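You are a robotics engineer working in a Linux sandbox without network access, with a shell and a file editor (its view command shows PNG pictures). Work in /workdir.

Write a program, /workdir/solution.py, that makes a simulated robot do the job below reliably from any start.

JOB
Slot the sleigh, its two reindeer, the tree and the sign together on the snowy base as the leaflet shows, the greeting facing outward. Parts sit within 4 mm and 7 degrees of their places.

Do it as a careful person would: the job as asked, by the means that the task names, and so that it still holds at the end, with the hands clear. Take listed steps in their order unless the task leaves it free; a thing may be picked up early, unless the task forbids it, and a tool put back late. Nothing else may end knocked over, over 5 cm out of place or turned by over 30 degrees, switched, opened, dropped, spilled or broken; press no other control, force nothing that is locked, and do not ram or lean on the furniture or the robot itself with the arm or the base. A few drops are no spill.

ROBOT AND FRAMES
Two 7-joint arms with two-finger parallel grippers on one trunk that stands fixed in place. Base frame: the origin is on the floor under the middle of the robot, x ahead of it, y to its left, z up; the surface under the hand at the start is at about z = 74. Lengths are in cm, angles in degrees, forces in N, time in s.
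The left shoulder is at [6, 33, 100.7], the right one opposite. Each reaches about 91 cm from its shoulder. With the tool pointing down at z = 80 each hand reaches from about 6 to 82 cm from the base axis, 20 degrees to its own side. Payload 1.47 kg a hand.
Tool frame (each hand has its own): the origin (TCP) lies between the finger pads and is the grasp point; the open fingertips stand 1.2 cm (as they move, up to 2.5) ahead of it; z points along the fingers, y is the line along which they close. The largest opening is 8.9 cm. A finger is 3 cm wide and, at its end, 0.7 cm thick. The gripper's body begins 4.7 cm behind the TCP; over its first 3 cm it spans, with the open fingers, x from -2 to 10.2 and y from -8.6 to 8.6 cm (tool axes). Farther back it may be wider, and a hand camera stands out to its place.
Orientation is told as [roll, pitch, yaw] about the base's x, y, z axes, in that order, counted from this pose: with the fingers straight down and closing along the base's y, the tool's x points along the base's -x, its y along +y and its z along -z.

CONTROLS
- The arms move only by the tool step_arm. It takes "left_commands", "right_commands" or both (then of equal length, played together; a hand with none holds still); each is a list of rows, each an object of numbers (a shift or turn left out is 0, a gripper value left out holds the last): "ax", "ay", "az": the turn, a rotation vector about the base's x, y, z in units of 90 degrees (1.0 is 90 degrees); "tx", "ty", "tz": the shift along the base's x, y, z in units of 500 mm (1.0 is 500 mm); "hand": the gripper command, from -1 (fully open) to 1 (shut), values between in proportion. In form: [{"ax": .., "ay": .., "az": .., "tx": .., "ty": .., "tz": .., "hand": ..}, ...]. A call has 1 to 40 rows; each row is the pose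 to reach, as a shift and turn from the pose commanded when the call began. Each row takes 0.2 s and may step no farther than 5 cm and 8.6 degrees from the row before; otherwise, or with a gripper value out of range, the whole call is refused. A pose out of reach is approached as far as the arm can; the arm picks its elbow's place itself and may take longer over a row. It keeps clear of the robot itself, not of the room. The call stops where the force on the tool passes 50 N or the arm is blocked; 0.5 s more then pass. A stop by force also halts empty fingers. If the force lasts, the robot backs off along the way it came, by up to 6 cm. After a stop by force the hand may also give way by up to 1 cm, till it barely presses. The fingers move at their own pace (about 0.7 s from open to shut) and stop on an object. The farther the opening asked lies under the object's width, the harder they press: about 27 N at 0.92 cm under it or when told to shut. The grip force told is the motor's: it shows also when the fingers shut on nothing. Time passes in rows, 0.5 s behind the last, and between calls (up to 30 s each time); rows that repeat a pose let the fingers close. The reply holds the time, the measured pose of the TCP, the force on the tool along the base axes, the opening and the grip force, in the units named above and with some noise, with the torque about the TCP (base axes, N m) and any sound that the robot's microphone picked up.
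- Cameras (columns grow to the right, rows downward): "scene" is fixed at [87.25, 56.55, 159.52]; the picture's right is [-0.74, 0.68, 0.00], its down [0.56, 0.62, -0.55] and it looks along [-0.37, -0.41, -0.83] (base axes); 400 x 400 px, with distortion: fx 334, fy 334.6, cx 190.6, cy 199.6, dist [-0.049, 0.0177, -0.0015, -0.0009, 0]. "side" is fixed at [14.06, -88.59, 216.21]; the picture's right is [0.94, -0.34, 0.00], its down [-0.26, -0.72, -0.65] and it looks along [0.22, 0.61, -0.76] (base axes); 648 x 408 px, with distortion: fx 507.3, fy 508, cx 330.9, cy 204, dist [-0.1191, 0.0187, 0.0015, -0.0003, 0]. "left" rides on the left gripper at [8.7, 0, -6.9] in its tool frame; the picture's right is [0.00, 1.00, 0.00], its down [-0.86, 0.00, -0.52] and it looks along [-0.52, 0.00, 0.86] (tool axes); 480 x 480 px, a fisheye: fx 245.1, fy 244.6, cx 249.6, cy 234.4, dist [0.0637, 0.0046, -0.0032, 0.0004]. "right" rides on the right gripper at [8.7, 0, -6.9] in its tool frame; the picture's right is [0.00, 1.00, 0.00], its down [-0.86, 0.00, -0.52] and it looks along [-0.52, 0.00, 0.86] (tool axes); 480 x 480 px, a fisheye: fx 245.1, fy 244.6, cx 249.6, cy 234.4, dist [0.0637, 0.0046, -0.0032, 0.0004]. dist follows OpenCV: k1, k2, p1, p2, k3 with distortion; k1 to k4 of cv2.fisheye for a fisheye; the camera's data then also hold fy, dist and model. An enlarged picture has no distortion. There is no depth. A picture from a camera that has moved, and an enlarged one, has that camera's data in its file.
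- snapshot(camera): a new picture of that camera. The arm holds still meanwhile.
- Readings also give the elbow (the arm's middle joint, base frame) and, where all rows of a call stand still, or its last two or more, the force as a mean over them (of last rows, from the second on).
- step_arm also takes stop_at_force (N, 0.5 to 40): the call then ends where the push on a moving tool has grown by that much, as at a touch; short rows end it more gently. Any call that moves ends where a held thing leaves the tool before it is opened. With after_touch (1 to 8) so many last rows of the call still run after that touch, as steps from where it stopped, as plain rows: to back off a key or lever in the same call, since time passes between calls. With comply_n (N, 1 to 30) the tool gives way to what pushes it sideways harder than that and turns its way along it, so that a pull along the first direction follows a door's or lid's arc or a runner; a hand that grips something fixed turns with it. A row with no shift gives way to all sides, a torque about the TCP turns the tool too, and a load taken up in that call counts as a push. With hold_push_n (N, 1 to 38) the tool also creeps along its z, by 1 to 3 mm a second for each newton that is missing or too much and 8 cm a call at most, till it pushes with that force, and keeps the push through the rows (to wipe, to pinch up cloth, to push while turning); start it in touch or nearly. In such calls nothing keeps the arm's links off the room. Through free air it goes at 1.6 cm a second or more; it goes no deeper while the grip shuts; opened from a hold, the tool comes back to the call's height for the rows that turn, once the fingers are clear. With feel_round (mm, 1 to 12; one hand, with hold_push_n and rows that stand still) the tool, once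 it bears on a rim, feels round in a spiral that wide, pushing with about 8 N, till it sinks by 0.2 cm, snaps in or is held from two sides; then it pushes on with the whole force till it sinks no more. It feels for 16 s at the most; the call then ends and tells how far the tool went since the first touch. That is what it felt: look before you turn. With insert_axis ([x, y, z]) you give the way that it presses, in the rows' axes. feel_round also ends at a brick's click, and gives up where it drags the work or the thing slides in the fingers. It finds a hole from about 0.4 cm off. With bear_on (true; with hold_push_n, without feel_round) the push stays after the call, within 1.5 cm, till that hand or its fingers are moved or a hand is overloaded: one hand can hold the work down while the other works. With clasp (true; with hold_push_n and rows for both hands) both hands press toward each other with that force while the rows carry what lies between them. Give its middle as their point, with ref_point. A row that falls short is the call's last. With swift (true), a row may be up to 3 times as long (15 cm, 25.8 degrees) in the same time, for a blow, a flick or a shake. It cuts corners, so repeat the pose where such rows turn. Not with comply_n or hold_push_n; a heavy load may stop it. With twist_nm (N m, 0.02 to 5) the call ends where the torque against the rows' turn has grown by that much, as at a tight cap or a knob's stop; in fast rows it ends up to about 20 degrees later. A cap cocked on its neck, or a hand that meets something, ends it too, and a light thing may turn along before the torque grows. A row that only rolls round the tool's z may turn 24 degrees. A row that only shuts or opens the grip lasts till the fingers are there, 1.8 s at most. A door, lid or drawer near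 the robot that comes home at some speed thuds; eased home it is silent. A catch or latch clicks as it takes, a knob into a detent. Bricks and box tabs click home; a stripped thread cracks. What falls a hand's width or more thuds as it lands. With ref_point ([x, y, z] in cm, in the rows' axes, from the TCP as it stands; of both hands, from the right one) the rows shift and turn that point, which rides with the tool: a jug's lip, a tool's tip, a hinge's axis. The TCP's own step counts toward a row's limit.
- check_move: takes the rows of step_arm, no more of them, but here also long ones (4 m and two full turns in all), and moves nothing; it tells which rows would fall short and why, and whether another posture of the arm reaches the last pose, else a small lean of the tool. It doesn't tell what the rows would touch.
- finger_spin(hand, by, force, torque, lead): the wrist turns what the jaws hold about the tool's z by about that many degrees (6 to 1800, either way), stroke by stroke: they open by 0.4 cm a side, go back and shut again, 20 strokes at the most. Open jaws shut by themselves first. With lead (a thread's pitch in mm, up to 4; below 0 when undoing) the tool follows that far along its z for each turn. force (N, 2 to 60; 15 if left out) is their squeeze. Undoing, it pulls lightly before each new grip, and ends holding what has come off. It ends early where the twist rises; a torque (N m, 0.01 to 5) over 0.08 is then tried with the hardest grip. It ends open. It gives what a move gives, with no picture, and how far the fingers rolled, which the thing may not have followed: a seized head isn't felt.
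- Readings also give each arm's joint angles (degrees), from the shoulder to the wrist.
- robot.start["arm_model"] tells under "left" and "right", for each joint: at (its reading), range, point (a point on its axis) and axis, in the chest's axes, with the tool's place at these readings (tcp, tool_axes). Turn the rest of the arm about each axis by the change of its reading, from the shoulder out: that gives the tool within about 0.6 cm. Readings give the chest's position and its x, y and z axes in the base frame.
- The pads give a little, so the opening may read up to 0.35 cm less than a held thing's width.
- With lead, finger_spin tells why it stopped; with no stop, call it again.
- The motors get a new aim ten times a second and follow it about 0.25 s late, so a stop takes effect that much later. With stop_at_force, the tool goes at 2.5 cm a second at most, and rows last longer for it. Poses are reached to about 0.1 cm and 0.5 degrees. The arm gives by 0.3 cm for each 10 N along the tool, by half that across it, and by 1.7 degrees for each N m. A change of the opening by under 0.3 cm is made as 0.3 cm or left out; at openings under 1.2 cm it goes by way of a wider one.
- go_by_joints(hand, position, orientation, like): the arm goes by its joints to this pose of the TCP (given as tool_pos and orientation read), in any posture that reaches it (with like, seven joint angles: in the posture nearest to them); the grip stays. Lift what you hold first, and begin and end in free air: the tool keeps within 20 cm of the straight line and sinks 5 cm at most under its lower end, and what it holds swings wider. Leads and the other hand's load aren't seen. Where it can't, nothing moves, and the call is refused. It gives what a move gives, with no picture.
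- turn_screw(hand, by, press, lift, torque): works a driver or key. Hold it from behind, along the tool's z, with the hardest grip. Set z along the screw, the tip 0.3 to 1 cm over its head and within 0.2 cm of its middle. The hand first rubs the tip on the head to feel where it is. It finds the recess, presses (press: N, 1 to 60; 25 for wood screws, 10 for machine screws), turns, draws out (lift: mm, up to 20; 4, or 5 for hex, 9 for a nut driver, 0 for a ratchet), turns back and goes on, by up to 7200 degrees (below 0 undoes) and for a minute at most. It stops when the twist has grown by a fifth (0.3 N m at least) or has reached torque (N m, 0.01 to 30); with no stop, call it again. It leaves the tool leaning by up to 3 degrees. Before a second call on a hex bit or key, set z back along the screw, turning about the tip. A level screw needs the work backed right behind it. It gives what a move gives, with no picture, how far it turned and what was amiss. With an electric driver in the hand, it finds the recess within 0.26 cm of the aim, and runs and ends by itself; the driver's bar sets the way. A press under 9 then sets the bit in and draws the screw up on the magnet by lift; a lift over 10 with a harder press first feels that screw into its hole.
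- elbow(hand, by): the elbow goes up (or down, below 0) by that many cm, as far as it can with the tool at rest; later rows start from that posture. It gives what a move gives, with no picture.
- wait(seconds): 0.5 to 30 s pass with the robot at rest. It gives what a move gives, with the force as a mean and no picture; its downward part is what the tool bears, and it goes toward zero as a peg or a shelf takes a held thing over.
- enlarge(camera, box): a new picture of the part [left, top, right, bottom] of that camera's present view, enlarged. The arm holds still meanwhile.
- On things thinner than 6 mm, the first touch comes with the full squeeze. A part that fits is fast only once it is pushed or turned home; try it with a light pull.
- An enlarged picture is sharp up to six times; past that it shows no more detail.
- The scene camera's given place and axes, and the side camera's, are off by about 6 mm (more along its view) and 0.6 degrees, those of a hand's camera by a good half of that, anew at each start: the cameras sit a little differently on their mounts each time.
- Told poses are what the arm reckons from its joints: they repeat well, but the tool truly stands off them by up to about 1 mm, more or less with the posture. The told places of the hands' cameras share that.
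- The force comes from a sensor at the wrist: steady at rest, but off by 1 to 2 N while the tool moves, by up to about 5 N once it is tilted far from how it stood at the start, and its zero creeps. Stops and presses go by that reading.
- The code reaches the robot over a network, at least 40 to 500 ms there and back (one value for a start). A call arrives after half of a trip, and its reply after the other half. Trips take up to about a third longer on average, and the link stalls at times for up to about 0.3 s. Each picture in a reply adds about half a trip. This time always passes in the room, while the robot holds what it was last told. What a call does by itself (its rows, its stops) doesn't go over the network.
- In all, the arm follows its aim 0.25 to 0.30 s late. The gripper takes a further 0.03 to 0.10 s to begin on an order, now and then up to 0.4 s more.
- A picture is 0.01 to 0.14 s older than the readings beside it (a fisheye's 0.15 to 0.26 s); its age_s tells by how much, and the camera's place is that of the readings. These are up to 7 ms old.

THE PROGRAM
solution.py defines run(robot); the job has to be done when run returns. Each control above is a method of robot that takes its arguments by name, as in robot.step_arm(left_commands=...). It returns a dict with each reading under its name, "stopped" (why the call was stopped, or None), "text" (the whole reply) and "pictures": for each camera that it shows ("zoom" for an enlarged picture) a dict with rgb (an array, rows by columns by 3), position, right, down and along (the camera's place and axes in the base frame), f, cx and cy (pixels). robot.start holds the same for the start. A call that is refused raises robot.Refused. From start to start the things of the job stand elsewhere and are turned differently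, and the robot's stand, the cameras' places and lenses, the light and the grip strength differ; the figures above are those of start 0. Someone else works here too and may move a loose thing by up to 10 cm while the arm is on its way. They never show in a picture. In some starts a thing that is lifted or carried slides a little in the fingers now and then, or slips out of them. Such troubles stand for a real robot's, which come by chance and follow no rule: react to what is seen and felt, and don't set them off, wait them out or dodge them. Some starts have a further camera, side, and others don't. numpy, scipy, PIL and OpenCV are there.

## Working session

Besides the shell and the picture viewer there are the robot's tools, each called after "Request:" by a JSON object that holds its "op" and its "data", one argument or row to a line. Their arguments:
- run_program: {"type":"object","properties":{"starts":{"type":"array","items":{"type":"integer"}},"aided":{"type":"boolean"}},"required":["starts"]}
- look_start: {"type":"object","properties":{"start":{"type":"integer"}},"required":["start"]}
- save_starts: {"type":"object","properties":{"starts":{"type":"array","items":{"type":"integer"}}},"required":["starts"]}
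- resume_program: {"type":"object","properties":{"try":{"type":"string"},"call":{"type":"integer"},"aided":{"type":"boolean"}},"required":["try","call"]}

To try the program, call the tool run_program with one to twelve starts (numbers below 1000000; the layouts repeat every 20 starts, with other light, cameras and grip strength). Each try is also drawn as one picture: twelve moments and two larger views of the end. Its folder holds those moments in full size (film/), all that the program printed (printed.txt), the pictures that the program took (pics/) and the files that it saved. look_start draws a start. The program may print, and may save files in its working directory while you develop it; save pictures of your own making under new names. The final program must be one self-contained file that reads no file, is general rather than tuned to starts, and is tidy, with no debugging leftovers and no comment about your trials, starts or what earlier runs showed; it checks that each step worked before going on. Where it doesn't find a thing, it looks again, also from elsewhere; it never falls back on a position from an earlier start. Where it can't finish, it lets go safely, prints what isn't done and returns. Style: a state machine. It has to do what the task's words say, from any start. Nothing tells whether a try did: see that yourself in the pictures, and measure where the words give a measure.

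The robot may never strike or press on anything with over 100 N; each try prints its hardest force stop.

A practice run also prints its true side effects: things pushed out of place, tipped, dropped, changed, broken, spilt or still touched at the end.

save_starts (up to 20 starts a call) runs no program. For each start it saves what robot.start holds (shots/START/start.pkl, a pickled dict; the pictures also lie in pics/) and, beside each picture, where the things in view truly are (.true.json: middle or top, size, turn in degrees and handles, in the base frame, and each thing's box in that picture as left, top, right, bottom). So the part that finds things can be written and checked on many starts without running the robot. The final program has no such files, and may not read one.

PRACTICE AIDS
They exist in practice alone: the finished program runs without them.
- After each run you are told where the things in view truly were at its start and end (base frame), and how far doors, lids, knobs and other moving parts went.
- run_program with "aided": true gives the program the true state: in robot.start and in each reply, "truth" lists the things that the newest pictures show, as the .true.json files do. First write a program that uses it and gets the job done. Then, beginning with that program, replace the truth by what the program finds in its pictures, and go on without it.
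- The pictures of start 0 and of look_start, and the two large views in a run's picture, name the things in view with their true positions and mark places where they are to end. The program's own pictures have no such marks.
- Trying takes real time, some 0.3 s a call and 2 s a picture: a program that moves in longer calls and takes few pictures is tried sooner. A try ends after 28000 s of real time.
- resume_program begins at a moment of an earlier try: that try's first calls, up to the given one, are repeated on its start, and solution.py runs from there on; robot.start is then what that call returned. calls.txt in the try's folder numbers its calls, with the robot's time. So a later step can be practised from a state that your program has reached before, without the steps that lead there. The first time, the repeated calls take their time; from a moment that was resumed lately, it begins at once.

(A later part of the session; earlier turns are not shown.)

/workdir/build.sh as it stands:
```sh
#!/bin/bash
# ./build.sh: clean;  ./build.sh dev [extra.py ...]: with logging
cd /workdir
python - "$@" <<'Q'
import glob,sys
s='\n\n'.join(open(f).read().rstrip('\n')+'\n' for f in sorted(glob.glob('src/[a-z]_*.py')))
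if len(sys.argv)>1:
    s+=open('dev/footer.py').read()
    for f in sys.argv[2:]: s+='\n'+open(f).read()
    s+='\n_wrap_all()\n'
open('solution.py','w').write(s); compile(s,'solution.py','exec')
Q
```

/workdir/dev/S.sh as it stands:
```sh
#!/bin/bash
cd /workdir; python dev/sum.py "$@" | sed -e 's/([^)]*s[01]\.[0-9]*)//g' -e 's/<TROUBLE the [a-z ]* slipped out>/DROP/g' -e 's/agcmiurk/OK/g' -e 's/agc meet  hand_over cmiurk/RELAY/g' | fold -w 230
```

Request:
{"op": "run_program", "data": {
  "starts": [511,512,513,514,515,516,517,518,519,522,526,529]
}}

```text
start 511: the program ran to its end; ended at 1078 s after 505 calls; force stops 0; side effects: none; picture: runs/038_start511/film.png
truly, at the start (base frame, cm): snowy base middle [58.5, 8.1, 74.8], turned 27.0 degrees; sleigh wall middle [73.7, 37.8, 80.5], turned -84.0 degrees; seat bearer middle [55.7, 41.2, 76.5], turned -84.0 degrees; sleigh wall middle [78.1, 38.2, 80.5], turned -84.0 degrees; seat bearer middle [56.7, 31.2, 76.5], turned -84.0 degrees; sleigh backrest middle [64.5, 42.0, 78.1], turned -84.0 degrees; sleigh dashboard middle [65.5, 32.1, 77.3], turned -84.0 degrees; sleigh seat middle [58.6, -26.4, 76.3], turned -88.0 degrees; short tree half middle [68.9, 42.5, 79.6], turned -84.0 degrees; tall tree half middle [69.8, 32.5, 80.3], turned -84.0 degrees; tree star middle [61.3, 29.9, 77.2], turned -84.0 degrees; greeting sign middle [60.2, 40.6, 76.8], turned -84.0 degrees; reindeer body middle [74.4, -22.2, 77.9], turned -88.0 degrees; reindeer leg piece middle [65.5, -19.2, 78.2], turned -88.0 degrees; reindeer leg piece middle [65.7, -26.2, 78.2], turned -88.0 degrees; antler piece middle [70.0, -23.0, 77.6], turned -88.0 degrees
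truly, at the end (base frame, cm): snowy base middle [48.4, -3.8, 74.8], turned 29.0 degrees; sleigh wall middle [45.4, -2.6, 79.9], turned 29.0 degrees; seat bearer middle [44.6, -6.0, 78.9], turned -61.0 degrees; sleigh wall middle [47.9, -7.0, 79.9], turned 30.0 degrees; seat bearer middle [48.0, -4.0, 78.9], turned -61.0 degrees; sleigh backrest middle [42.0, -7.4, 82.1], turned -61.0 degrees; sleigh dashboard middle [50.5, -2.6, 80.6], turned -61.0 degrees; sleigh seat middle [46.3, -5.0, 79.8], turned 29.0 degrees; short tree half middle [34.4, -10.1, 79.0], turned -151.0 degrees; tall tree half middle [34.4, -10.1, 80.6], turned -61.0 degrees; tree star middle [34.5, -10.1, 85.3], turned -151.0 degrees; greeting sign middle [49.3, -9.8, 76.2], turned 29.0 degrees; reindeer body middle [61.4, 0.1, 81.1], turned 29.0 degrees; reindeer leg piece middle [59.2, -1.1, 77.6], turned -60.0 degrees; reindeer leg piece middle [62.0, 0.4, 77.6], turned -60.0 degrees; antler piece middle [63.5, 1.3, 84.3], turned -60.0 degrees
All parts are in place.

start 512: the program ran to its end; ended at 1252 s after 489 calls; force stops 0; side effects: none; picture: runs/038_start512/film.png
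truly, at the start (base frame, cm): snowy base middle [61.0, 14.1, 74.8], turned 96.0 degrees; sleigh wall middle [66.0, 48.5, 80.5], turned -80.0 degrees; seat bearer middle [47.8, 50.5, 76.5], turned -80.0 degrees; sleigh wall middle [70.4, 49.3, 80.5], turned -80.0 degrees; seat bearer middle [49.6, 40.6, 76.5], turned -80.0 degrees; sleigh backrest middle [56.4, 52.0, 78.1], turned -80.0 degrees; sleigh dashboard middle [58.2, 42.2, 77.3], turned -80.0 degrees; sleigh seat middle [56.3, -18.6, 76.3], turned -93.0 degrees; short tree half middle [60.8, 52.8, 79.6], turned -80.0 degrees; tall tree half middle [62.6, 43.0, 80.3], turned -80.0 degrees; tree star middle [54.2, 39.6, 77.2], turned -80.0 degrees; greeting sign middle [52.3, 50.3, 76.8], turned -80.0 degrees; reindeer body middle [72.4, -15.7, 77.9], turned -93.0 degrees; reindeer leg piece middle [63.7, -11.9, 78.2], turned -93.0 degrees; reindeer leg piece middle [63.4, -18.9, 78.2], turned -93.0 degrees; antler piece middle [67.9, -16.1, 77.6], turned -93.0 degrees
truly, at the end (base frame, cm): snowy base middle [43.2, 11.2, 74.8], turned 109.0 degrees; sleigh wall middle [41.4, 8.4, 79.9], turned 109.0 degrees; seat bearer middle [44.6, 7.0, 78.9], turned -161.0 degrees; sleigh wall middle [46.2, 10.1, 79.9], turned 109.0 degrees; seat bearer middle [43.3, 10.8, 78.9], turned -161.0 degrees; sleigh backrest middle [45.6, 4.2, 82.1], turned -161.0 degrees; sleigh dashboard middle [42.3, 13.4, 80.6], turned -161.0 degrees; sleigh seat middle [43.9, 8.9, 79.8], turned -71.0 degrees; short tree half middle [46.8, -3.7, 79.0], turned -71.0 degrees; tall tree half middle [46.8, -3.6, 80.6], turned -161.0 degrees; tree star middle [46.8, -3.6, 85.3], turned -71.0 degrees; greeting sign middle [49.2, 11.0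, 76.2], turned 109.0 degrees; reindeer body middle [41.7, 24.7, 81.1], turned 109.0 degrees; reindeer leg piece middle [42.5, 22.3, 77.6], turned 19.0 degrees; reindeer leg piece middle [41.5, 25.3, 77.6], turned 19.0 degrees; antler piece middle [40.9, 26.9, 84.3], turned 19.0 degrees
All parts are in place.

start 513: the program ran to its end; ended at 971 s after 449 calls; force stops 0; side effects: none; picture: runs/038_start513/film.png
truly, at the start (base frame, cm): snowy base middle [59.1, 16.1, 74.8], turned -180.0 degrees; sleigh wall middle [70.2, 38.3, 80.5], turned -122.0 degrees; seat bearer middle [58.1, 52.2, 76.5], turned -122.0 degrees; sleigh wall middle [73.9, 36.0, 80.5], turned -122.0 degrees; seat bearer middle [52.8, 43.7, 76.5], turned -122.0 degrees; sleigh backrest middle [65.6, 47.4, 78.1], turned -122.0 degrees; sleigh dashboard middle [60.2, 39.0, 77.3], turned -122.0 degrees; sleigh seat middle [50.0, -14.0, 76.3], turned -56.0 degrees; short tree half middle [69.3, 45.1, 79.6], turned -122.0 degrees; tall tree half middle [63.9, 36.6, 80.3], turned -122.0 degrees; tree star middle [55.5, 39.9, 77.2], turned -122.0 degrees; greeting sign middle [61.3, 49.0, 76.8], turned -122.0 degrees; reindeer body middle [61.2, -2.2, 77.9], turned -56.0 degrees; reindeer leg piece middle [52.0, -4.3, 78.2], turned -56.0 degrees; reindeer leg piece middle [55.9, -10.1, 78.2], turned -56.0 degrees; antler piece middle [57.9, -5.2, 77.6], turned -56.0 degrees
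truly, at the end (base frame, cm): snowy base middle [52.4, 16.1, 74.8], turned 179.0 degrees; sleigh wall middle [54.4, 13.6, 79.9], turned 179.0 degrees; seat bearer middle [56.8, 16.1, 78.9], turned -91.0 degrees; sleigh wall middle [54.4, 18.6, 79.9], turned 179.0 degrees; seat bearer middle [52.8, 16.1, 78.9], turned -91.0 degrees; sleigh backrest middle [59.8, 16.0, 82.1], turned -91.0 degrees; sleigh dashboard middle [50.0, 16.2, 80.6], turned -91.0 degrees; sleigh seat middle [54.8, 16.1, 79.8], turned -1.0 degrees; short tree half middle [67.6, 14.4, 79.0], turned 179.0 degrees; tall tree half middle [67.6, 14.4, 80.6], turned -91.0 degrees; tree star middle [67.6, 14.4, 85.3], turned 178.0 degrees; greeting sign middle [54.6, 21.8, 76.2], turned 179.0 degrees; reindeer body middle [39.2, 19.4, 81.1], turned 179.0 degrees; reindeer leg piece middle [41.7, 19.4, 77.6], turned -91.0 degrees; reindeer leg piece middle [38.5, 19.4, 77.6], turned -91.0 degrees; antler piece middle [36.8, 19.4, 84.3], turned -91.0 degrees
All parts are in place.

start 514: the program ran to its end; ended at 1078 s after 521 calls; force stops 0; side effects: none; picture: runs/038_start514/film.png
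truly, at the start (base frame, cm): snowy base middle [55.3, -6.2, 74.8], turned 147.0 degrees; sleigh wall middle [63.7, 27.3, 80.5], turned -90.0 degrees; seat bearer middle [46.0, 32.4, 76.5], turned -90.0 degrees; sleigh wall middle [68.1, 27.3, 80.5], turned -90.0 degrees; seat bearer middle [46.1, 22.4, 76.5], turned -90.0 degrees; sleigh backrest middle [54.8, 32.4, 78.1], turned -90.0 degrees; sleigh dashboard middle [54.9, 22.4, 77.3], turned -90.0 degrees; sleigh seat middle [56.2, -39.5, 76.3], turned -89.0 degrees; short tree half middle [59.2, 32.5, 79.6], turned -90.0 degrees; tall tree half middle [59.3, 22.5, 80.3], turned -90.0 degrees; tree star middle [50.5, 20.6, 77.2], turned -90.0 degrees; greeting sign middle [50.4, 31.4, 76.8], turned -90.0 degrees; reindeer body middle [72.0, -35.5, 77.9], turned -89.0 degrees; reindeer leg piece middle [63.1, -32.3, 78.2], turned -89.0 degrees; reindeer leg piece middle [63.3, -39.3, 78.2], turned -89.0 degrees; antler piece middle [67.6, -36.2, 77.6], turned -89.0 degrees
truly, at the end (base frame, cm): snowy base middle [46.2, -0.1, 74.8], turned 143.0 degrees; sleigh wall middle [46.3, -3.4, 79.9], turned 143.0 degrees; seat bearer middle [49.8, -2.8, 78.9], turned -127.0 degrees; sleigh wall middle [49.4, 0.6, 79.9], turned 143.0 degrees; seat bearer middle [46.6, -0.4, 78.9], turned -127.0 degrees; sleigh backrest middle [52.1, -4.6, 82.1], turned -127.0 degrees; sleigh dashboard middle [44.3, 1.3, 80.6], turned -127.0 degrees; sleigh seat middle [48.1, -1.6, 79.8], turned -37.0 degrees; short tree half middle [57.5, -10.4, 79.0], turned 143.0 degrees; tall tree half middle [57.5, -10.5, 80.6], turned -127.0 degrees; tree star middle [57.5, -10.4, 85.3], turned -37.0 degrees; greeting sign middle [51.4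, 3.1, 76.2], turned 143.0 degrees; reindeer body middle [37.5, 10.3, 81.1], turned 143.0 degrees; reindeer leg piece middle [39.5, 8.7, 77.6], turned -127.0 degrees; reindeer leg piece middle [37.0, 10.6, 77.6], turned 53.0 degrees; antler piece middle [35.6, 11.7, 84.3], turned 53.0 degrees
All parts are in place.

start 515: the program ran to its end; ended at 1106 s after 498 calls; force stops 0; side effects: none; picture: runs/038_start515/film.png
truly, at the start (base frame, cm): snowy base middle [52.4, -8.0, 74.8], turned 0.0 degrees; sleigh wall middle [65.2, 30.4, 80.5], turned -87.0 degrees; seat bearer middle [47.4, 34.8, 76.5], turned -87.0 degrees; sleigh wall middle [69.6, 30.6, 80.5], turned -87.0 degrees; seat bearer middle [47.9, 24.8, 76.5], turned -87.0 degrees; sleigh backrest middle [56.2, 35.2, 78.1], turned -87.0 degrees; sleigh dashboard middle [56.6, 25.2, 77.3], turned -87.0 degrees; sleigh seat middle [47.6, -34.7, 76.3], turned -93.0 degrees; short tree half middle [60.6, 35.4, 79.6], turned -87.0 degrees; tall tree half middle [61.0, 25.4, 80.3], turned -87.0 degrees; tree star middle [52.3, 23.2, 77.2], turned -87.0 degrees; greeting sign middle [51.9, 34.0, 76.8], turned -87.0 degrees; reindeer body middle [63.7, -32.0, 77.9], turned -93.0 degrees; reindeer leg piece middle [55.1, -28.1, 78.2], turned -93.0 degrees; reindeer leg piece middle [54.7, -35.1, 78.2], turned -93.0 degrees; antler piece middle [59.3, -32.4, 77.6], turned -93.0 degrees
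truly, at the end (base frame, cm): snowy base middle [51.6, -7.8, 74.8], turned -1.0 degrees; sleigh wall middle [49.7, -5.3, 79.9], turned 0.0 degrees; seat bearer middle [47.3, -7.8, 78.9], turned -91.0 degrees; sleigh wall middle [49.6, -10.3, 79.9], turned 0.0 degrees; seat bearer middle [51.3, -7.8, 78.9], turned -91.0 degrees; sleigh backrest middle [44.3, -7.8, 82.1], turned -91.0 degrees; sleigh dashboard middle [54.1, -7.8, 80.6], turned -91.0 degrees; sleigh seat middle [49.3, -7.8, 79.8], turned -1.0 degrees; short tree half middle [36.4, -6.3, 79.0], turned 179.0 degrees; tall tree half middle [36.4, -6.3, 80.6], turned -91.0 degrees; tree star middle [36.4, -6.3, 85.3], turned 179.0 degrees; greeting sign middle [49.4, -13.5, 76.2], turned 0.0 degrees; reindeer body middle [65.0, -10.9, 81.1], turned 0.0 degrees; reindeer leg piece middle [62.3, -10.9, 77.6], turned 89.0 degrees; reindeer leg piece middle [65.5, -10.9, 77.6], turned -91.0 degrees; antler piece middle [67.4, -11.0, 84.3], turned -90.0 degrees
Trouble: the bearer slipped out
Trouble: the leg slipped out
All parts are in place.

start 516: the program ran to its end; ended at 875 s after 430 calls; force stops 0; side effects: none; picture: runs/038_start516/film.png
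truly, at the start (base frame, cm): snowy base middle [52.4, 13.5, 74.8], turned -18.0 degrees; sleigh wall middle [61.7, 46.8, 80.5], turned -84.0 degrees; seat bearer middle [43.6, 50.1, 76.5], turned -84.0 degrees; sleigh wall middle [66.1, 47.3, 80.5], turned -84.0 degrees; seat bearer middle [44.7, 40.1, 76.5], turned -84.0 degrees; sleigh backrest middle [52.4, 51.0, 78.1], turned -84.0 degrees; sleigh dashboard middle [53.5, 41.1, 77.3], turned -84.0 degrees; sleigh seat middle [54.2, -20.0, 76.3], turned -78.0 degrees; short tree half middle [56.7, 51.5, 79.6], turned -84.0 degrees; tall tree half middle [57.8, 41.6, 80.3], turned -84.0 degrees; tree star middle [49.3, 38.8, 77.2], turned -84.0 degrees; greeting sign middle [48.1, 49.6, 76.8], turned -84.0 degrees; reindeer body middle [68.9, -13.0, 77.9], turned -78.0 degrees; reindeer leg piece middle [59.6, -11.6, 78.2], turned -78.0 degrees; reindeer leg piece middle [61.1, -18.4, 78.2], turned -78.0 degrees; antler piece middle [64.8, -14.6, 77.6], turned -78.0 degrees
truly, at the end (base frame, cm): snowy base middle [48.2, 11.7, 74.8], turned -36.0 degrees; sleigh wall middle [48.1, 14.9, 79.9], turned -36.0 degrees; seat bearer middle [44.6, 14.3, 78.9], turned -127.0 degrees; sleigh wall middle [45.1, 10.9, 79.9], turned -36.0 degrees; seat bearer middle [47.9, 12.0, 78.9], turned -127.0 degrees; sleigh backrest middle [42.2, 16.1, 82.1], turned -127.0 degrees; sleigh dashboard middle [50.1, 10.3, 80.6], turned -127.0 degrees; sleigh seat middle [46.2, 13.2, 79.8], turned -36.0 degrees; short tree half middle [36.8, 21.9, 79.0], turned -37.0 degrees; tall tree half middle [36.8, 21.9, 80.6], turned -127.0 degrees; tree star middle [36.8, 21.9, 85.3], turned -37.0 degrees; greeting sign middle [43.0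, 8.4, 76.2], turned -36.0 degrees; reindeer body middle [57.1, 1.4, 81.1], turned -37.0 degrees; reindeer leg piece middle [55.0, 3.0, 77.6], turned -126.0 degrees; reindeer leg piece middle [57.6, 1.1, 77.6], turned -126.0 degrees; antler piece middle [59.0, 0.0, 84.3], turned -127.0 degrees
All parts are in place.

start 517: the program ran to its end; ended at 906 s after 457 calls; force stops 0; side effects: none; picture: runs/038_start517/film.png
truly, at the start (base frame, cm): snowy base middle [58.7, 1.6, 74.8], turned -9.0 degrees; sleigh wall middle [66.4, 31.0, 80.5], turned -64.0 degrees; seat bearer middle [48.3, 27.8, 76.5], turned -64.0 degrees; sleigh wall middle [70.3, 33.0, 80.5], turned -64.0 degrees; seat bearer middle [52.8, 18.9, 76.5], turned -64.0 degrees; sleigh backrest middle [56.2, 31.8, 78.1], turned -64.0 degrees; sleigh dashboard middle [60.7, 22.8, 77.3], turned -64.0 degrees; sleigh seat middle [50.0, -24.8, 76.3], turned -97.0 degrees; short tree half middle [60.1, 33.7, 79.6], turned -64.0 degrees; tall tree half middle [64.6, 24.8, 80.3], turned -64.0 degrees; tree star middle [57.5, 19.2, 77.2], turned -64.0 degrees; greeting sign middle [52.7, 28.9, 76.8], turned -64.0 degrees; reindeer body middle [66.2, -23.2, 77.9], turned -97.0 degrees; reindeer leg piece middle [57.9, -18.7, 78.2], turned -97.0 degrees; reindeer leg piece middle [57.1, -25.7, 78.2], turned -97.0 degrees; antler piece middle [61.8, -23.3, 77.6], turned -97.0 degrees
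truly, at the end (base frame, cm): snowy base middle [51.0, -2.9, 74.8], turned -7.0 degrees; sleigh wall middle [49.4, -0.1, 79.9], turned -7.0 degrees; seat bearer middle [46.7, -2.3, 78.9], turned -97.0 degrees; sleigh wall middle [48.7, -5.1, 79.9], turned -7.0 degrees; seat bearer middle [50.7, -2.8, 78.9], turned -97.0 degrees; sleigh backrest middle [43.7, -1.9, 82.1], turned -97.0 degrees; sleigh dashboard middle [53.4, -3.2, 80.6], turned -97.0 degrees; sleigh seat middle [48.6, -2.6, 79.8], turned -7.0 degrees; short tree half middle [36.1, 0.5, 79.0], turned 173.0 degrees; tall tree half middle [36.1, 0.5, 80.6], turned -97.0 degrees; tree star middle [36.1, 0.4, 85.3], turned -8.0 degrees; greeting sign middle [48.1, -8.2, 76.2], turned -7.0 degrees; reindeer body middle [63.8, -7.5, 81.1], turned -7.0 degrees; reindeer leg piece middle [61.3, -7.2, 77.6], turned -97.0 degrees; reindeer leg piece middle [64.5, -7.6, 77.6], turned -97.0 degrees; antler piece middle [66.2, -7.8, 84.3], turned -97.0 degrees
All parts are in place.

start 518: the program ran to its end; ended at 991 s after 419 calls; force stops 0; side effects: none; picture: runs/038_start518/film.png
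truly, at the start (base frame, cm): snowy base middle [47.2, 11.9, 74.8], turned -127.0 degrees; sleigh wall middle [69.0, 45.4, 80.5], turned -91.0 degrees; seat bearer middle [51.5, 50.9, 76.5], turned -91.0 degrees; sleigh wall middle [73.4, 45.3, 80.5], turned -91.0 degrees; seat bearer middle [51.3, 40.9, 76.5], turned -91.0 degrees; sleigh backrest middle [60.3, 50.7, 78.1], turned -91.0 degrees; sleigh dashboard middle [60.1, 40.7, 77.3], turned -91.0 degrees; sleigh seat middle [51.7, -22.5, 76.3], turned -84.0 degrees; short tree half middle [64.7, 50.6, 79.6], turned -91.0 degrees; tall tree half middle [64.5, 40.6, 80.3], turned -91.0 degrees; tree star middle [55.6, 39.0, 77.2], turned -91.0 degrees; greeting sign middle [55.9, 49.8, 76.8], turned -91.0 degrees; reindeer body middle [67.0, -17.1, 77.9], turned -84.0 degrees; reindeer leg piece middle [57.9, -14.7, 78.2], turned -84.0 degrees; reindeer leg piece middle [58.7, -21.7, 78.2], turned -84.0 degrees; antler piece middle [62.8, -18.2, 77.6], turned -84.0 degrees
truly, at the end (base frame, cm): snowy base middle [47.3, 11.6, 74.8], turned -126.0 degrees; sleigh wall middle [50.5, 11.8, 79.9], turned -126.0 degrees; seat bearer middle [49.9, 15.2, 78.9], turned 144.0 degrees; sleigh wall middle [46.5, 14.7, 79.9], turned -126.0 degrees; seat bearer middle [47.6, 12.0, 78.9], turned 144.0 degrees; sleigh backrest middle [51.7, 17.6, 82.1], turned 144.0 degrees; sleigh dashboard middle [45.9, 9.7, 80.6], turned 144.0 degrees; sleigh seat middle [48.8, 13.6, 79.8], turned -126.0 degrees; short tree half middle [57.4, 23.0, 79.0], turned -126.0 degrees; tall tree half middle [57.4, 23.0, 80.6], turned -36.0 degrees; tree star middle [57.4, 23.0, 85.3], turned -127.0 degrees; greeting sign middle [44.0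, 16.8, 76.2], turned -126.0 degrees; reindeer body middle [37.1, 2.7, 81.1], turned -126.0 degrees; reindeer leg piece middle [38.6, 4.8, 77.6], turned -36.0 degrees; reindeer leg piece middle [36.7, 2.2, 77.6], turned -36.0 degrees; antler piece middle [35.7, 0.7, 84.3], turned -36.0 degrees
All parts are in place.

start 519: the program ran to its end; ended at 1029 s after 483 calls; force stops 0; side effects: none; picture: runs/038_start519/film.png
truly, at the start (base frame, cm): snowy base middle [51.3, -3.8, 74.8], turned -1.0 degrees; sleigh wall middle [60.9, 24.2, 80.5], turned -115.0 degrees; seat bearer middle [47.2, 36.4, 76.5], turned -115.0 degrees; sleigh wall middle [64.9, 22.4, 80.5], turned -115.0 degrees; seat bearer middle [42.9, 27.3, 76.5], turned -115.0 degrees; sleigh backrest middle [55.2, 32.6, 78.1], turned -115.0 degrees; sleigh dashboard middle [50.9, 23.6, 77.3], turned -115.0 degrees; sleigh seat middle [44.6, -39.1, 76.3], turned -70.0 degrees; short tree half middle [59.1, 30.8, 79.6], turned -115.0 degrees; tall tree half middle [54.9, 21.7, 80.3], turned -115.0 degrees; tree star middle [46.2, 23.8, 77.2], turned -115.0 degrees; greeting sign middle [50.7, 33.6, 76.8], turned -115.0 degrees; reindeer body middle [58.2, -30.1, 77.9], turned -70.0 degrees; reindeer leg piece middle [48.8, -30.0, 78.2], turned -70.0 degrees; reindeer leg piece middle [51.3, -36.6, 78.2], turned -70.0 degrees; antler piece middle [54.3, -32.2, 77.6], turned -70.0 degrees
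truly, at the end (base frame, cm): snowy base middle [49.6, -4.1, 74.8], turned 0.0 degrees; sleigh wall middle [47.6, -1.6, 79.9], turned 0.0 degrees; seat bearer middle [45.2, -4.1, 78.9], turned -90.0 degrees; sleigh wall middle [47.6, -6.6, 79.9], turned 0.0 degrees; seat bearer middle [49.2, -4.1, 78.9], turned -90.0 degrees; sleigh backrest middle [42.2, -4.1, 82.1], turned -91.0 degrees; sleigh dashboard middle [52.0, -4.2, 80.6], turned -91.0 degrees; sleigh seat middle [47.2, -4.1, 79.8], turned 0.0 degrees; short tree half middle [34.4, -2.7, 79.0], turned 180.0 degrees; tall tree half middle [34.4, -2.7, 80.6], turned -90.0 degrees; tree star middle [34.4, -2.7, 85.3], turned 180.0 degrees; greeting sign middle [47.4, -9.9, 76.2], turned 0.0 degrees; reindeer body middle [62.9, -7.2, 81.1], turned 0.0 degrees; reindeer leg piece middle [60.3, -7.2, 77.6], turned -90.0 degrees; reindeer leg piece middle [63.5, -7.2, 77.6], turned -90.0 degrees; antler piece middle [65.3, -7.2, 84.3], turned -90.0 degrees
Trouble: the bearer slipped out
All parts are in place.

start 522: the program ran to its end; ended at 1053 s after 479 calls; force stops 0; side effects: none; picture: runs/038_start522/film.png
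truly, at the start (base frame, cm): snowy base middle [60.6, 12.4, 74.8], turned 11.0 degrees; sleigh wall middle [71.5, 48.9, 80.5], turned -89.0 degrees; seat bearer middle [53.8, 53.9, 76.5], turned -89.0 degrees; sleigh wall middle [75.9, 49.0, 80.5], turned -89.0 degrees; seat bearer middle [53.9, 43.9, 76.5], turned -89.0 degrees; sleigh backrest middle [62.6, 54.0, 78.1], turned -89.0 degrees; sleigh dashboard middle [62.7, 44.0, 77.3], turned -89.0 degrees; sleigh seat middle [51.8, -15.6, 76.3], turned -100.0 degrees; short tree half middle [67.0, 54.1, 79.6], turned -89.0 degrees; tall tree half middle [67.1, 44.1, 80.3], turned -89.0 degrees; tree star middle [58.3, 42.2, 77.2], turned -89.0 degrees; greeting sign middle [58.2, 52.9, 76.8], turned -89.0 degrees; reindeer body middle [68.1, -14.7, 77.9], turned -100.0 degrees; reindeer leg piece middle [60.0, -9.9, 78.2], turned -100.0 degrees; reindeer leg piece middle [58.8, -16.8, 78.2], turned -100.0 degrees; antler piece middle [63.6, -14.6, 77.6], turned -100.0 degrees
truly, at the end (base frame, cm): snowy base middle [47.3, 5.0, 74.8], turned -9.0 degrees; sleigh wall middle [45.8, 7.8, 79.9], turned -9.0 degrees; seat bearer middle [43.0, 5.7, 78.9], turned -99.0 degrees; sleigh wall middle [45.0, 2.9, 79.9], turned -9.0 degrees; seat bearer middle [47.0, 5.1, 78.9], turned -99.0 degrees; sleigh backrest middle [40.1, 6.2, 82.1], turned -99.0 degrees; sleigh dashboard middle [49.7, 4.6, 80.6], turned -99.0 degrees; sleigh seat middle [45.0, 5.4, 79.8], turned -9.0 degrees; short tree half middle [32.6, 8.8, 79.0], turned 171.0 degrees; tall tree half middle [32.6, 8.8, 80.6], turned -99.0 degrees; tree star middle [32.6, 8.8, 85.3], turned 170.0 degrees; greeting sign middle [44.2, -0.2, 76.2], turned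 -9.0 degrees; reindeer body middle [60.0, 0.0, 81.1], turned -9.0 degrees; reindeer leg piece middle [57.4, 0.3, 77.6], turned -99.0 degrees; reindeer leg piece middle [60.6, -0.1, 77.6], turned -99.0 degrees; antler piece middle [62.3, -0.4, 84.3], turned -99.0 degrees
All parts are in place.

start 526: the program ran to its end; ended at 1200 s after 538 calls; force stops 0; side effects: none; picture: runs/038_start526/film.png
truly, at the start (base frame, cm): snowy base middle [65.3, 6.0, 74.8], turned -162.0 degrees; sleigh wall middle [75.8, 44.6, 80.5], turned -78.0 degrees; seat bearer middle [57.5, 46.0, 76.5], turned -78.0 degrees; sleigh wall middle [80.1, 45.5, 80.5], turned -78.0 degrees; seat bearer middle [59.6, 36.3, 76.5], turned -78.0 degrees; sleigh backrest middle [66.1, 47.9, 78.1], turned -78.0 degrees; sleigh dashboard middle [68.2, 38.1, 77.3], turned -78.0 degrees; sleigh seat middle [57.9, -25.8, 76.3], turned -71.0 degrees; short tree half middle [70.4, 48.8, 79.6], turned -78.0 degrees; tall tree half middle [72.5, 39.0, 80.3], turned -78.0 degrees; tree star middle [64.2, 35.4, 77.2], turned -78.0 degrees; greeting sign middle [62.0, 46.0, 76.8], turned -78.0 degrees; reindeer body middle [71.8, -17.2, 77.9], turned -71.0 degrees; reindeer leg piece middle [62.3, -16.9, 78.2], turned -71.0 degrees; reindeer leg piece middle [64.6, -23.5, 78.2], turned -71.0 degrees; antler piece middle [67.8, -19.2, 77.6], turned -71.0 degrees
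truly, at the end (base frame, cm): snowy base middle [55.2, 10.0, 74.8], turned -162.0 degrees; sleigh wall middle [57.9, 8.2, 79.9], turned -162.0 degrees; seat bearer middle [59.4, 11.3, 78.9], turned -72.0 degrees; sleigh wall middle [56.3, 13.0, 79.9], turned -162.0 degrees; seat bearer middle [55.5, 10.1, 78.9], turned -72.0 degrees; sleigh backrest middle [62.2, 12.3, 82.1], turned -72.0 degrees; sleigh dashboard middle [52.9, 9.2, 80.6], turned -72.0 degrees; sleigh seat middle [57.4, 10.7, 79.8], turned 18.0 degrees; short tree half middle [70.0, 13.3, 79.0], turned -162.0 degrees; tall tree half middle [70.0, 13.3, 80.6], turned -72.0 degrees; tree star middle [70.0, 13.4, 85.3], turned -162.0 degrees; greeting sign middle [55.5, 16.1, 76.2], turned -162.0 degrees; reindeer body middle [41.6, 8.7, 81.1], turned -162.0 degrees; reindeer leg piece middle [44.1, 9.5, 77.6], turned -72.0 degrees; reindeer leg piece middle [41.0, 8.5, 77.6], turned -72.0 degrees; antler piece middle [39.4, 8.0, 84.3], turned -72.0 degrees
Trouble: the sign slipped out
All parts are in place.

start 529: the program ran to its end; ended at 1455 s after 614 calls; force stops 0; side effects: none; picture: runs/038_start529/film.png
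truly, at the start (base frame, cm): snowy base middle [59.3, 12.9, 74.8], turned 19.0 degrees; sleigh wall middle [65.2, 48.4, 80.5], turned -58.0 degrees; seat bearer middle [47.5, 43.6, 76.5], turned -58.0 degrees; sleigh wall middle [69.0, 50.7, 80.5], turned -58.0 degrees; seat bearer middle [52.8, 35.1, 76.5], turned -58.0 degrees; sleigh backrest middle [55.0, 48.2, 78.1], turned -58.0 degrees; sleigh dashboard middle [60.3, 39.7, 77.3], turned -58.0 degrees; sleigh seat middle [59.7, -19.5, 76.3], turned -93.0 degrees; short tree half middle [58.7, 50.5, 79.6], turned -58.0 degrees; tall tree half middle [64.0, 42.0, 80.3], turned -58.0 degrees; tree star middle [57.5, 35.8, 77.2], turned -58.0 degrees; greeting sign middle [51.8, 45.0, 76.8], turned -58.0 degrees; reindeer body middle [75.8, -16.7, 77.9], turned -93.0 degrees; reindeer leg piece middle [67.2, -12.8, 78.2], turned -93.0 degrees; reindeer leg piece middle [66.8, -19.8, 78.2], turned -93.0 degrees; antler piece middle [71.4, -17.1, 77.6], turned -93.0 degrees
truly, at the end (base frame, cm): snowy base middle [47.3, 1.6, 74.8], turned 1.0 degrees; sleigh wall middle [45.2, 4.1, 79.9], turned 1.0 degrees; seat bearer middle [42.9, 1.5, 78.9], turned -88.0 degrees; sleigh wall middle [45.4, -0.9, 79.9], turned 1.0 degrees; seat bearer middle [46.9, 1.6, 78.9], turned -89.0 degrees; sleigh backrest middle [39.9, 1.4, 82.1], turned -88.0 degrees; sleigh dashboard middle [49.7, 1.6, 80.6], turned -88.0 degrees; sleigh seat middle [44.9, 1.5, 79.8], turned 2.0 degrees; short tree half middle [32.1, 2.7, 79.0], turned -179.0 degrees; tall tree half middle [32.1, 2.7, 80.6], turned -89.0 degrees; tree star middle [32.1, 2.7, 85.3], turned -178.0 degrees; greeting sign middle [45.2, -4.1, 76.2], turned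 1.0 degrees; reindeer body middle [60.6, -1.1, 81.1], turned 1.0 degrees; reindeer leg piece middle [58.1, -1.2, 77.6], turned -89.0 degrees; reindeer leg piece middle [61.3, -1.1, 77.6], turned -89.0 degrees; antler piece middle [63.0, -1.1, 84.3], turned -89.0 degrees
Trouble: the leg slipped out
Trouble: the left arm did not get there
All parts are in place.
```

```bash
cd /workdir; export PYTHONDONTWRITEBYTECODE=1 OMP_NUM_THREADS=1; dev/S.sh 038 | sed -e 's/\[[a-z ]* [-0-9. ]* s[01]\.[0-9]*\]//g' | cut -c1-900; grep -c CRASH runs/038_*/log.txt | tr '\n' ' '; echo; grep -n "did not get there" -B8 -A6 runs/038_start529/log.txt | cut -c1-260
```

```text
038_start511  | : stretch  survey  calibrate  calibrate . | wall1: draw_rack  draw_base  | wall0:u lift cmiurk | wall1: draw_base  | wall0:uiurk........... | body12: draw_rack OK... | tall 16:agcmiuFiurk. | sign18:agc read miurk |
 : inspect  restore  restore  restore  finish  

038_start512  | : stretch  survey  calibrate  calibrate . | wall1: draw_base  | wall0:urk... | seat4:OK.. | leg7:OK.... | body12: draw_rack OK | antle13:OK | antle14: draw_rack OK. | tall 16:agcmiuFiuFiurk. | sign18:agc read miurk
 | : inspect  restore  restore  finish  

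038_start513  | : stretch  survey  calibrate  calibrate . | wall1: draw_base  | wall0:uiurk... | seat4:OK | backr5:agcmiuFiurk. | leg7:agcmiuFiurk...... | antle14:OK. | tall 16:agcmiuFiurk. | sign18:agc read miuFiurk | : inspect  
restore  finish  

038_start514  | : stretch  survey  calibrate  calibrate  | wall0:agcmiuFiurk | wall1: draw_base  | wall0: lift c{side 0.47}mccmiurk | wall1: draw_base  | wall0:uiurk... | seat4:agcmiuFiuiu{side 0.59}rk[seat -0.17 -0.22 0.00 0.4 -0
.9 0.5 s0.59] seek {[47.94 -1.51 80.14] slope 2 on base}{right w 5.60 direct tilt 2}agiuFiurk....... | body12: draw_rack OK... | tall 16:agcmiuFiurk. | sign18:agc read miurk | : inspect [se
at -0.06 -0.10 -0.06 -3.2 -1.1 -0.8 s0.93] restore  finish  

038_start515  | : stretch  survey  calibrate  calibrate  | wall0:agcmiuFiurk.. | beare3:agDROP seek {[47.97 25.07 76.46] slope 89 on left rack}{left w 0.30 direct tilt 1}OK... | leg7:agcDROP seek [beare 0.03 -0.27 0.14 0.3 0.8 0.5
 s0.91]{[ 51.13 -29.29 75.85] slope 12 on right rack}{left w 3.00 relay tilt 26}RELAY. | leg9:agcmiuFiurk..... | short15:OK | tall 16:agcmiuFiuiuFiuFiurk. | sign18:agc read miurk | : ins
pect  restore  finish  

038_start516  | : stretch  survey  calibrate  calibrate . | wall1: draw_base  | wall0:urk...... | leg7:OK.. | leg10:OK....... | sign18:agc read miurk | : inspect  restore  finish  

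038_start517  | : stretch  survey  calibrate  calibrate . | wall1: draw_base  | wall0: lift cmiurk... | seat4:OK. | dashb6:OK... | leg10:OK..... | tall 16:agcmiuFiuFiurk. | sign18:agc read
 miuFiurk | : inspect  restore  finish  

038_start518  | : stretch  survey  calibrate  calibrate .... | seat4:OK.. | leg7:agcmiuFiurk | leg8:OK......... | sign18:agc read miurk | : inspect  restore  finish  

038_start519  | : stretch  survey  calibrate  calibrate  | wall0:agcmiuFiurk | wall1: draw_base  | wall0:urk. | beare2:agcDROP seek {[41.67 39.33 74.15] slope 0 on None}{left w 6.60 relay tilt 0}RELAY. | seat4:agcmiuFiurk... | leg
8:OK... | body12:OK... | tall 16:agcmiuFiurk. | sign18:agc read miurk | : inspect  restore  finish  

038_start522  | : stretch  survey  calibrate  calibrate . | wall1: draw_rack  draw_base  | wall0:uiuiuFiurk...... | leg7:agcmiuFiurk.. | leg10:OK..... | tall 16:agcmiuFiuFiurk. | sign18:agc read miuFiurk | : inspect  restore  rest
ore  finish  

038_start526  | : stretch  survey  calibrate  calibrate  | wall0: draw_rack OK | wall1: draw_rack  draw_base  | wall0: lift cmiurk... | seat4:agcmiuFiuFiuiurk.. | leg7:OK | leg8:OK | leg9:agcmiuFiurk | leg10:OK. | body12: draw_rac
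k OK | antle13:OK | antle14:OK... | sign18:agcDROP seek {[56.17 33.69 75.92] slope 16 on left rack}{left w 2.00 relay tilt 16}agc meet  hand_over c read miurk | : inspect  restore  restore  restore  finish  

038_start529  | : stretch  survey  calibrate  calibrate  | wall0:agcmiuFiuFiurk | wall1: draw_base  | wall0:uiurk | wall1: draw_base  | wall0:urk | wall1:OK | beare2:OK. | seat4:agcmiuiurk.... | leg9:agcDROP seek {[63.44 -8.17 76.
2 ] slope 84 on None}{left w 0.30 relay tilt 28}agc meet  hand_over c<TROUBLE the left arm did not get there> recover cmiurk. | body11: draw_rack OK | body12: draw_rack OK. | antle14: draw_rack OK | short15:agcmiuFiurk | tall 16:a
gcmiuFiuiurk. | sign18:agc read miuFiurk | : inspect  | body11: seek {[60.9 -1.17 81. ] slope 89 on base}{right w 0.30 direct tilt 2}agiurk | ant
le13: seek {[63.05 -1.11 84.19] slope 90 on base} | : inspect  restore  restore  finish  

runs/038_start511/log.txt:0 runs/038_start512/log.txt:0 runs/038_start513/log.txt:0 runs/038_start514/log.txt:0 runs/038_start515/log.txt:0 runs/038_start516/log.txt:0 runs/038_start517/log.txt:0 runs/038_start518/log.txt:0 runs/038_start519/log.txt:0 runs/038_start522/log.txt:0 runs/038_start526/log.txt:0 runs/038_start529/log.txt:0 
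548- 676.5    left 11  [ 50.01  34.41 101.28] tilt 45 j [  10    4  -33  113   42   88 -125] r-118 w 1.28 F [ 0.3 -0.1 -0.4]  
549- 682.6    left 27  [ 36.22  47.77 101.01] tilt 6 j [-10 -26 -16 134  -1  74  40] r33 w 1.28 F [ 0.2 -0.2 -0.3]  
550- 684.5    left 6  [ 33.99  50.01 101.  ] tilt 0 j [-18 -30 -11 137  -6  72  64] r58 w 1.28 F [ 0.7  0.2 -0.6]  
551- 684.5 CARRY ('leg', 9) #295
552- 690.6    right 27  [57.81  7.47 94.03] tilt 7 j [-105  -74   83   68   85  102  -53] r-23 w 0.27 F [0.2 0.6 0.1]  
553- 692.7    right 7  [59.33  4.86 94.01] tilt 0 j [-110  -75   82   60   81  104  -83] r-55 w 0.27 F [ 0.3  1.  -0.1]  
554- 698.9    left 27  [ 31.58  27.46 105.38] tilt 19 j [ 34 -64 -12 153 -18  73 -39] r-54 w 8.84 F [ 0.2  0.  -0.2]  
555- 702.9    left 22  [ 30.17  13.46 108.19] tilt 31 j [ 67 -56  -9 149 -34  69 -98] r-103 w 8.84 F [ 0.2  0.2 -0.5]  
556: 702.9 TROUBLE the left arm did not get there
557- 702.9 RECOVER ('leg', 9) #299
558- 706.9    left go_by_joints  [ 33.98  49.99 104.54] tilt 0 j [-26 -30  -4 132  -2  78  61] r58 w 8.84 F [ 0.5  0.1 -0.4]  
559- 708.4    right 4  [ 59.32   4.83 101.03] tilt 0 j [-117  -68   82   46   79  110  -78] r-55 w 0.27 F [0.3 0.9 0. ]  
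560- 712.1    right go_by_joints  [ 33.99 -50.   101.02] tilt 0 j [-29 -30  -2 137  -1  72  60] r58 w 0.27 F [0.  1.1 0. ]  
561- 712.1 CARRY ('leg', 9) #302
562- 718.2    right 26  [55.55 -3.31 94.97] tilt 0 j [ 12  23  23  92 -10  67 -27] r-33 w 0.27 F [0.5 0.9 0. ]  
```

```bash
cd /workdir; export PYTHONDONTWRITEBYTECODE=1; cp -r src old/src_v9; ./build.sh; wc -l solution.py; md5sum solution.py; sed -n 1,32p solution.py; echo ...; echo "file access / debug / truth:"; grep -nE "open\(|pickle|imwrite|imread|np\.load|truth|aided|sleep|TODO|DEBUG|debug" solution.py; echo "prints:"; grep -n "print(" solution.py; echo "comments:"; grep -nE "#" solution.py | cut -c1-140; echo "words:"; grep -niE "trial|earlier run|start [0-9]|layout" solution.py; python -m pyflakes solution.py 2>&1 | head; awk 'length>120' solution.py | wc -l
```

```text
2670 solution.py
9eb037539122641d9589881197b238da  solution.py
"""Slots the laser-cut sleigh scene together on its snowy base.

Lengths are in cm, angles in degrees and forces in N. A pose is a 4 x 4 matrix.
"""
import collections
import functools
import itertools

import cv2
import numpy as np
from scipy.optimize import least_squares, linprog
from scipy.spatial import cKDTree
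from scipy.spatial.transform import Rotation

# ------------------------------------------------------------------ poses


def pose(position=(0, 0, 0), turn=(0, 0, 0)):
    """The pose with this position and this rotation vector."""
    T = np.eye(4)
    T[:3, :3] = cv2.Rodrigues(np.radians(np.array(turn, float)))[0]
    T[:3, 3] = position
    return T


def flat(x, y, z=0, yaw=0):
    return pose((x, y, z), (0, 0, yaw))


def twist(six):
    return pose(six[:3], six[3:])

...
file access / debug / truth:
prints:
2167:                print('Trouble:', trouble)
2170:                print('Trouble:', trouble)
2173:        print('Not done: ' + ', '.join(part.name for part in left) if left else 'All parts are in place.')
comments:
15:# ------------------------------------------------------------------ poses
87:# ------------------------------------------------------------------ shapes
206:# ------------------------------------------------------------------ the kit
276:# How far above its place a part first meets its mates, and how far the joint then slides.
281:# In the leaflet's order: kind, rack, place in the rack, place on the base, and the steps that have to come first.
282:# A part slots into the first two of these; a third is one that no hand can put in after it.
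388:# ------------------------------------------------------------------ the hand
438:# ------------------------------------------------------------------ pictures
924:# ------------------------------------------------------------------ the arms
1023:    # -- what it can reach; T may be a stack of poses
1076:    # -- moving
1206:    # -- looking
1280:# ------------------------------------------------------------------ grasps
1282:# grasp is the tool's pose in the part's frame; goal is None where the other hand has to take the part over.
1380:# ------------------------------------------------------------------ planning
1570:# ------------------------------------------------------------------ towing a part into the open
1655:# ------------------------------------------------------------------ making room round a part
1689:# ------------------------------------------------------------------ sliding things into reach
1760:# ------------------------------------------------------------------ finding things
1874:# ------------------------------------------------------------------ watching from the side
1971:# ------------------------------------------------------------------ looking for lost parts
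2037:# ------------------------------------------------------------------ the job
2226:    # -- getting ready
2300:    # -- slotting one part in
2467:    # -- passing a part from hand to hand
2518:    # -- when something has gone wrong
2627:    # -- ending
words:
python3.13: No module named pyflakes
0
```

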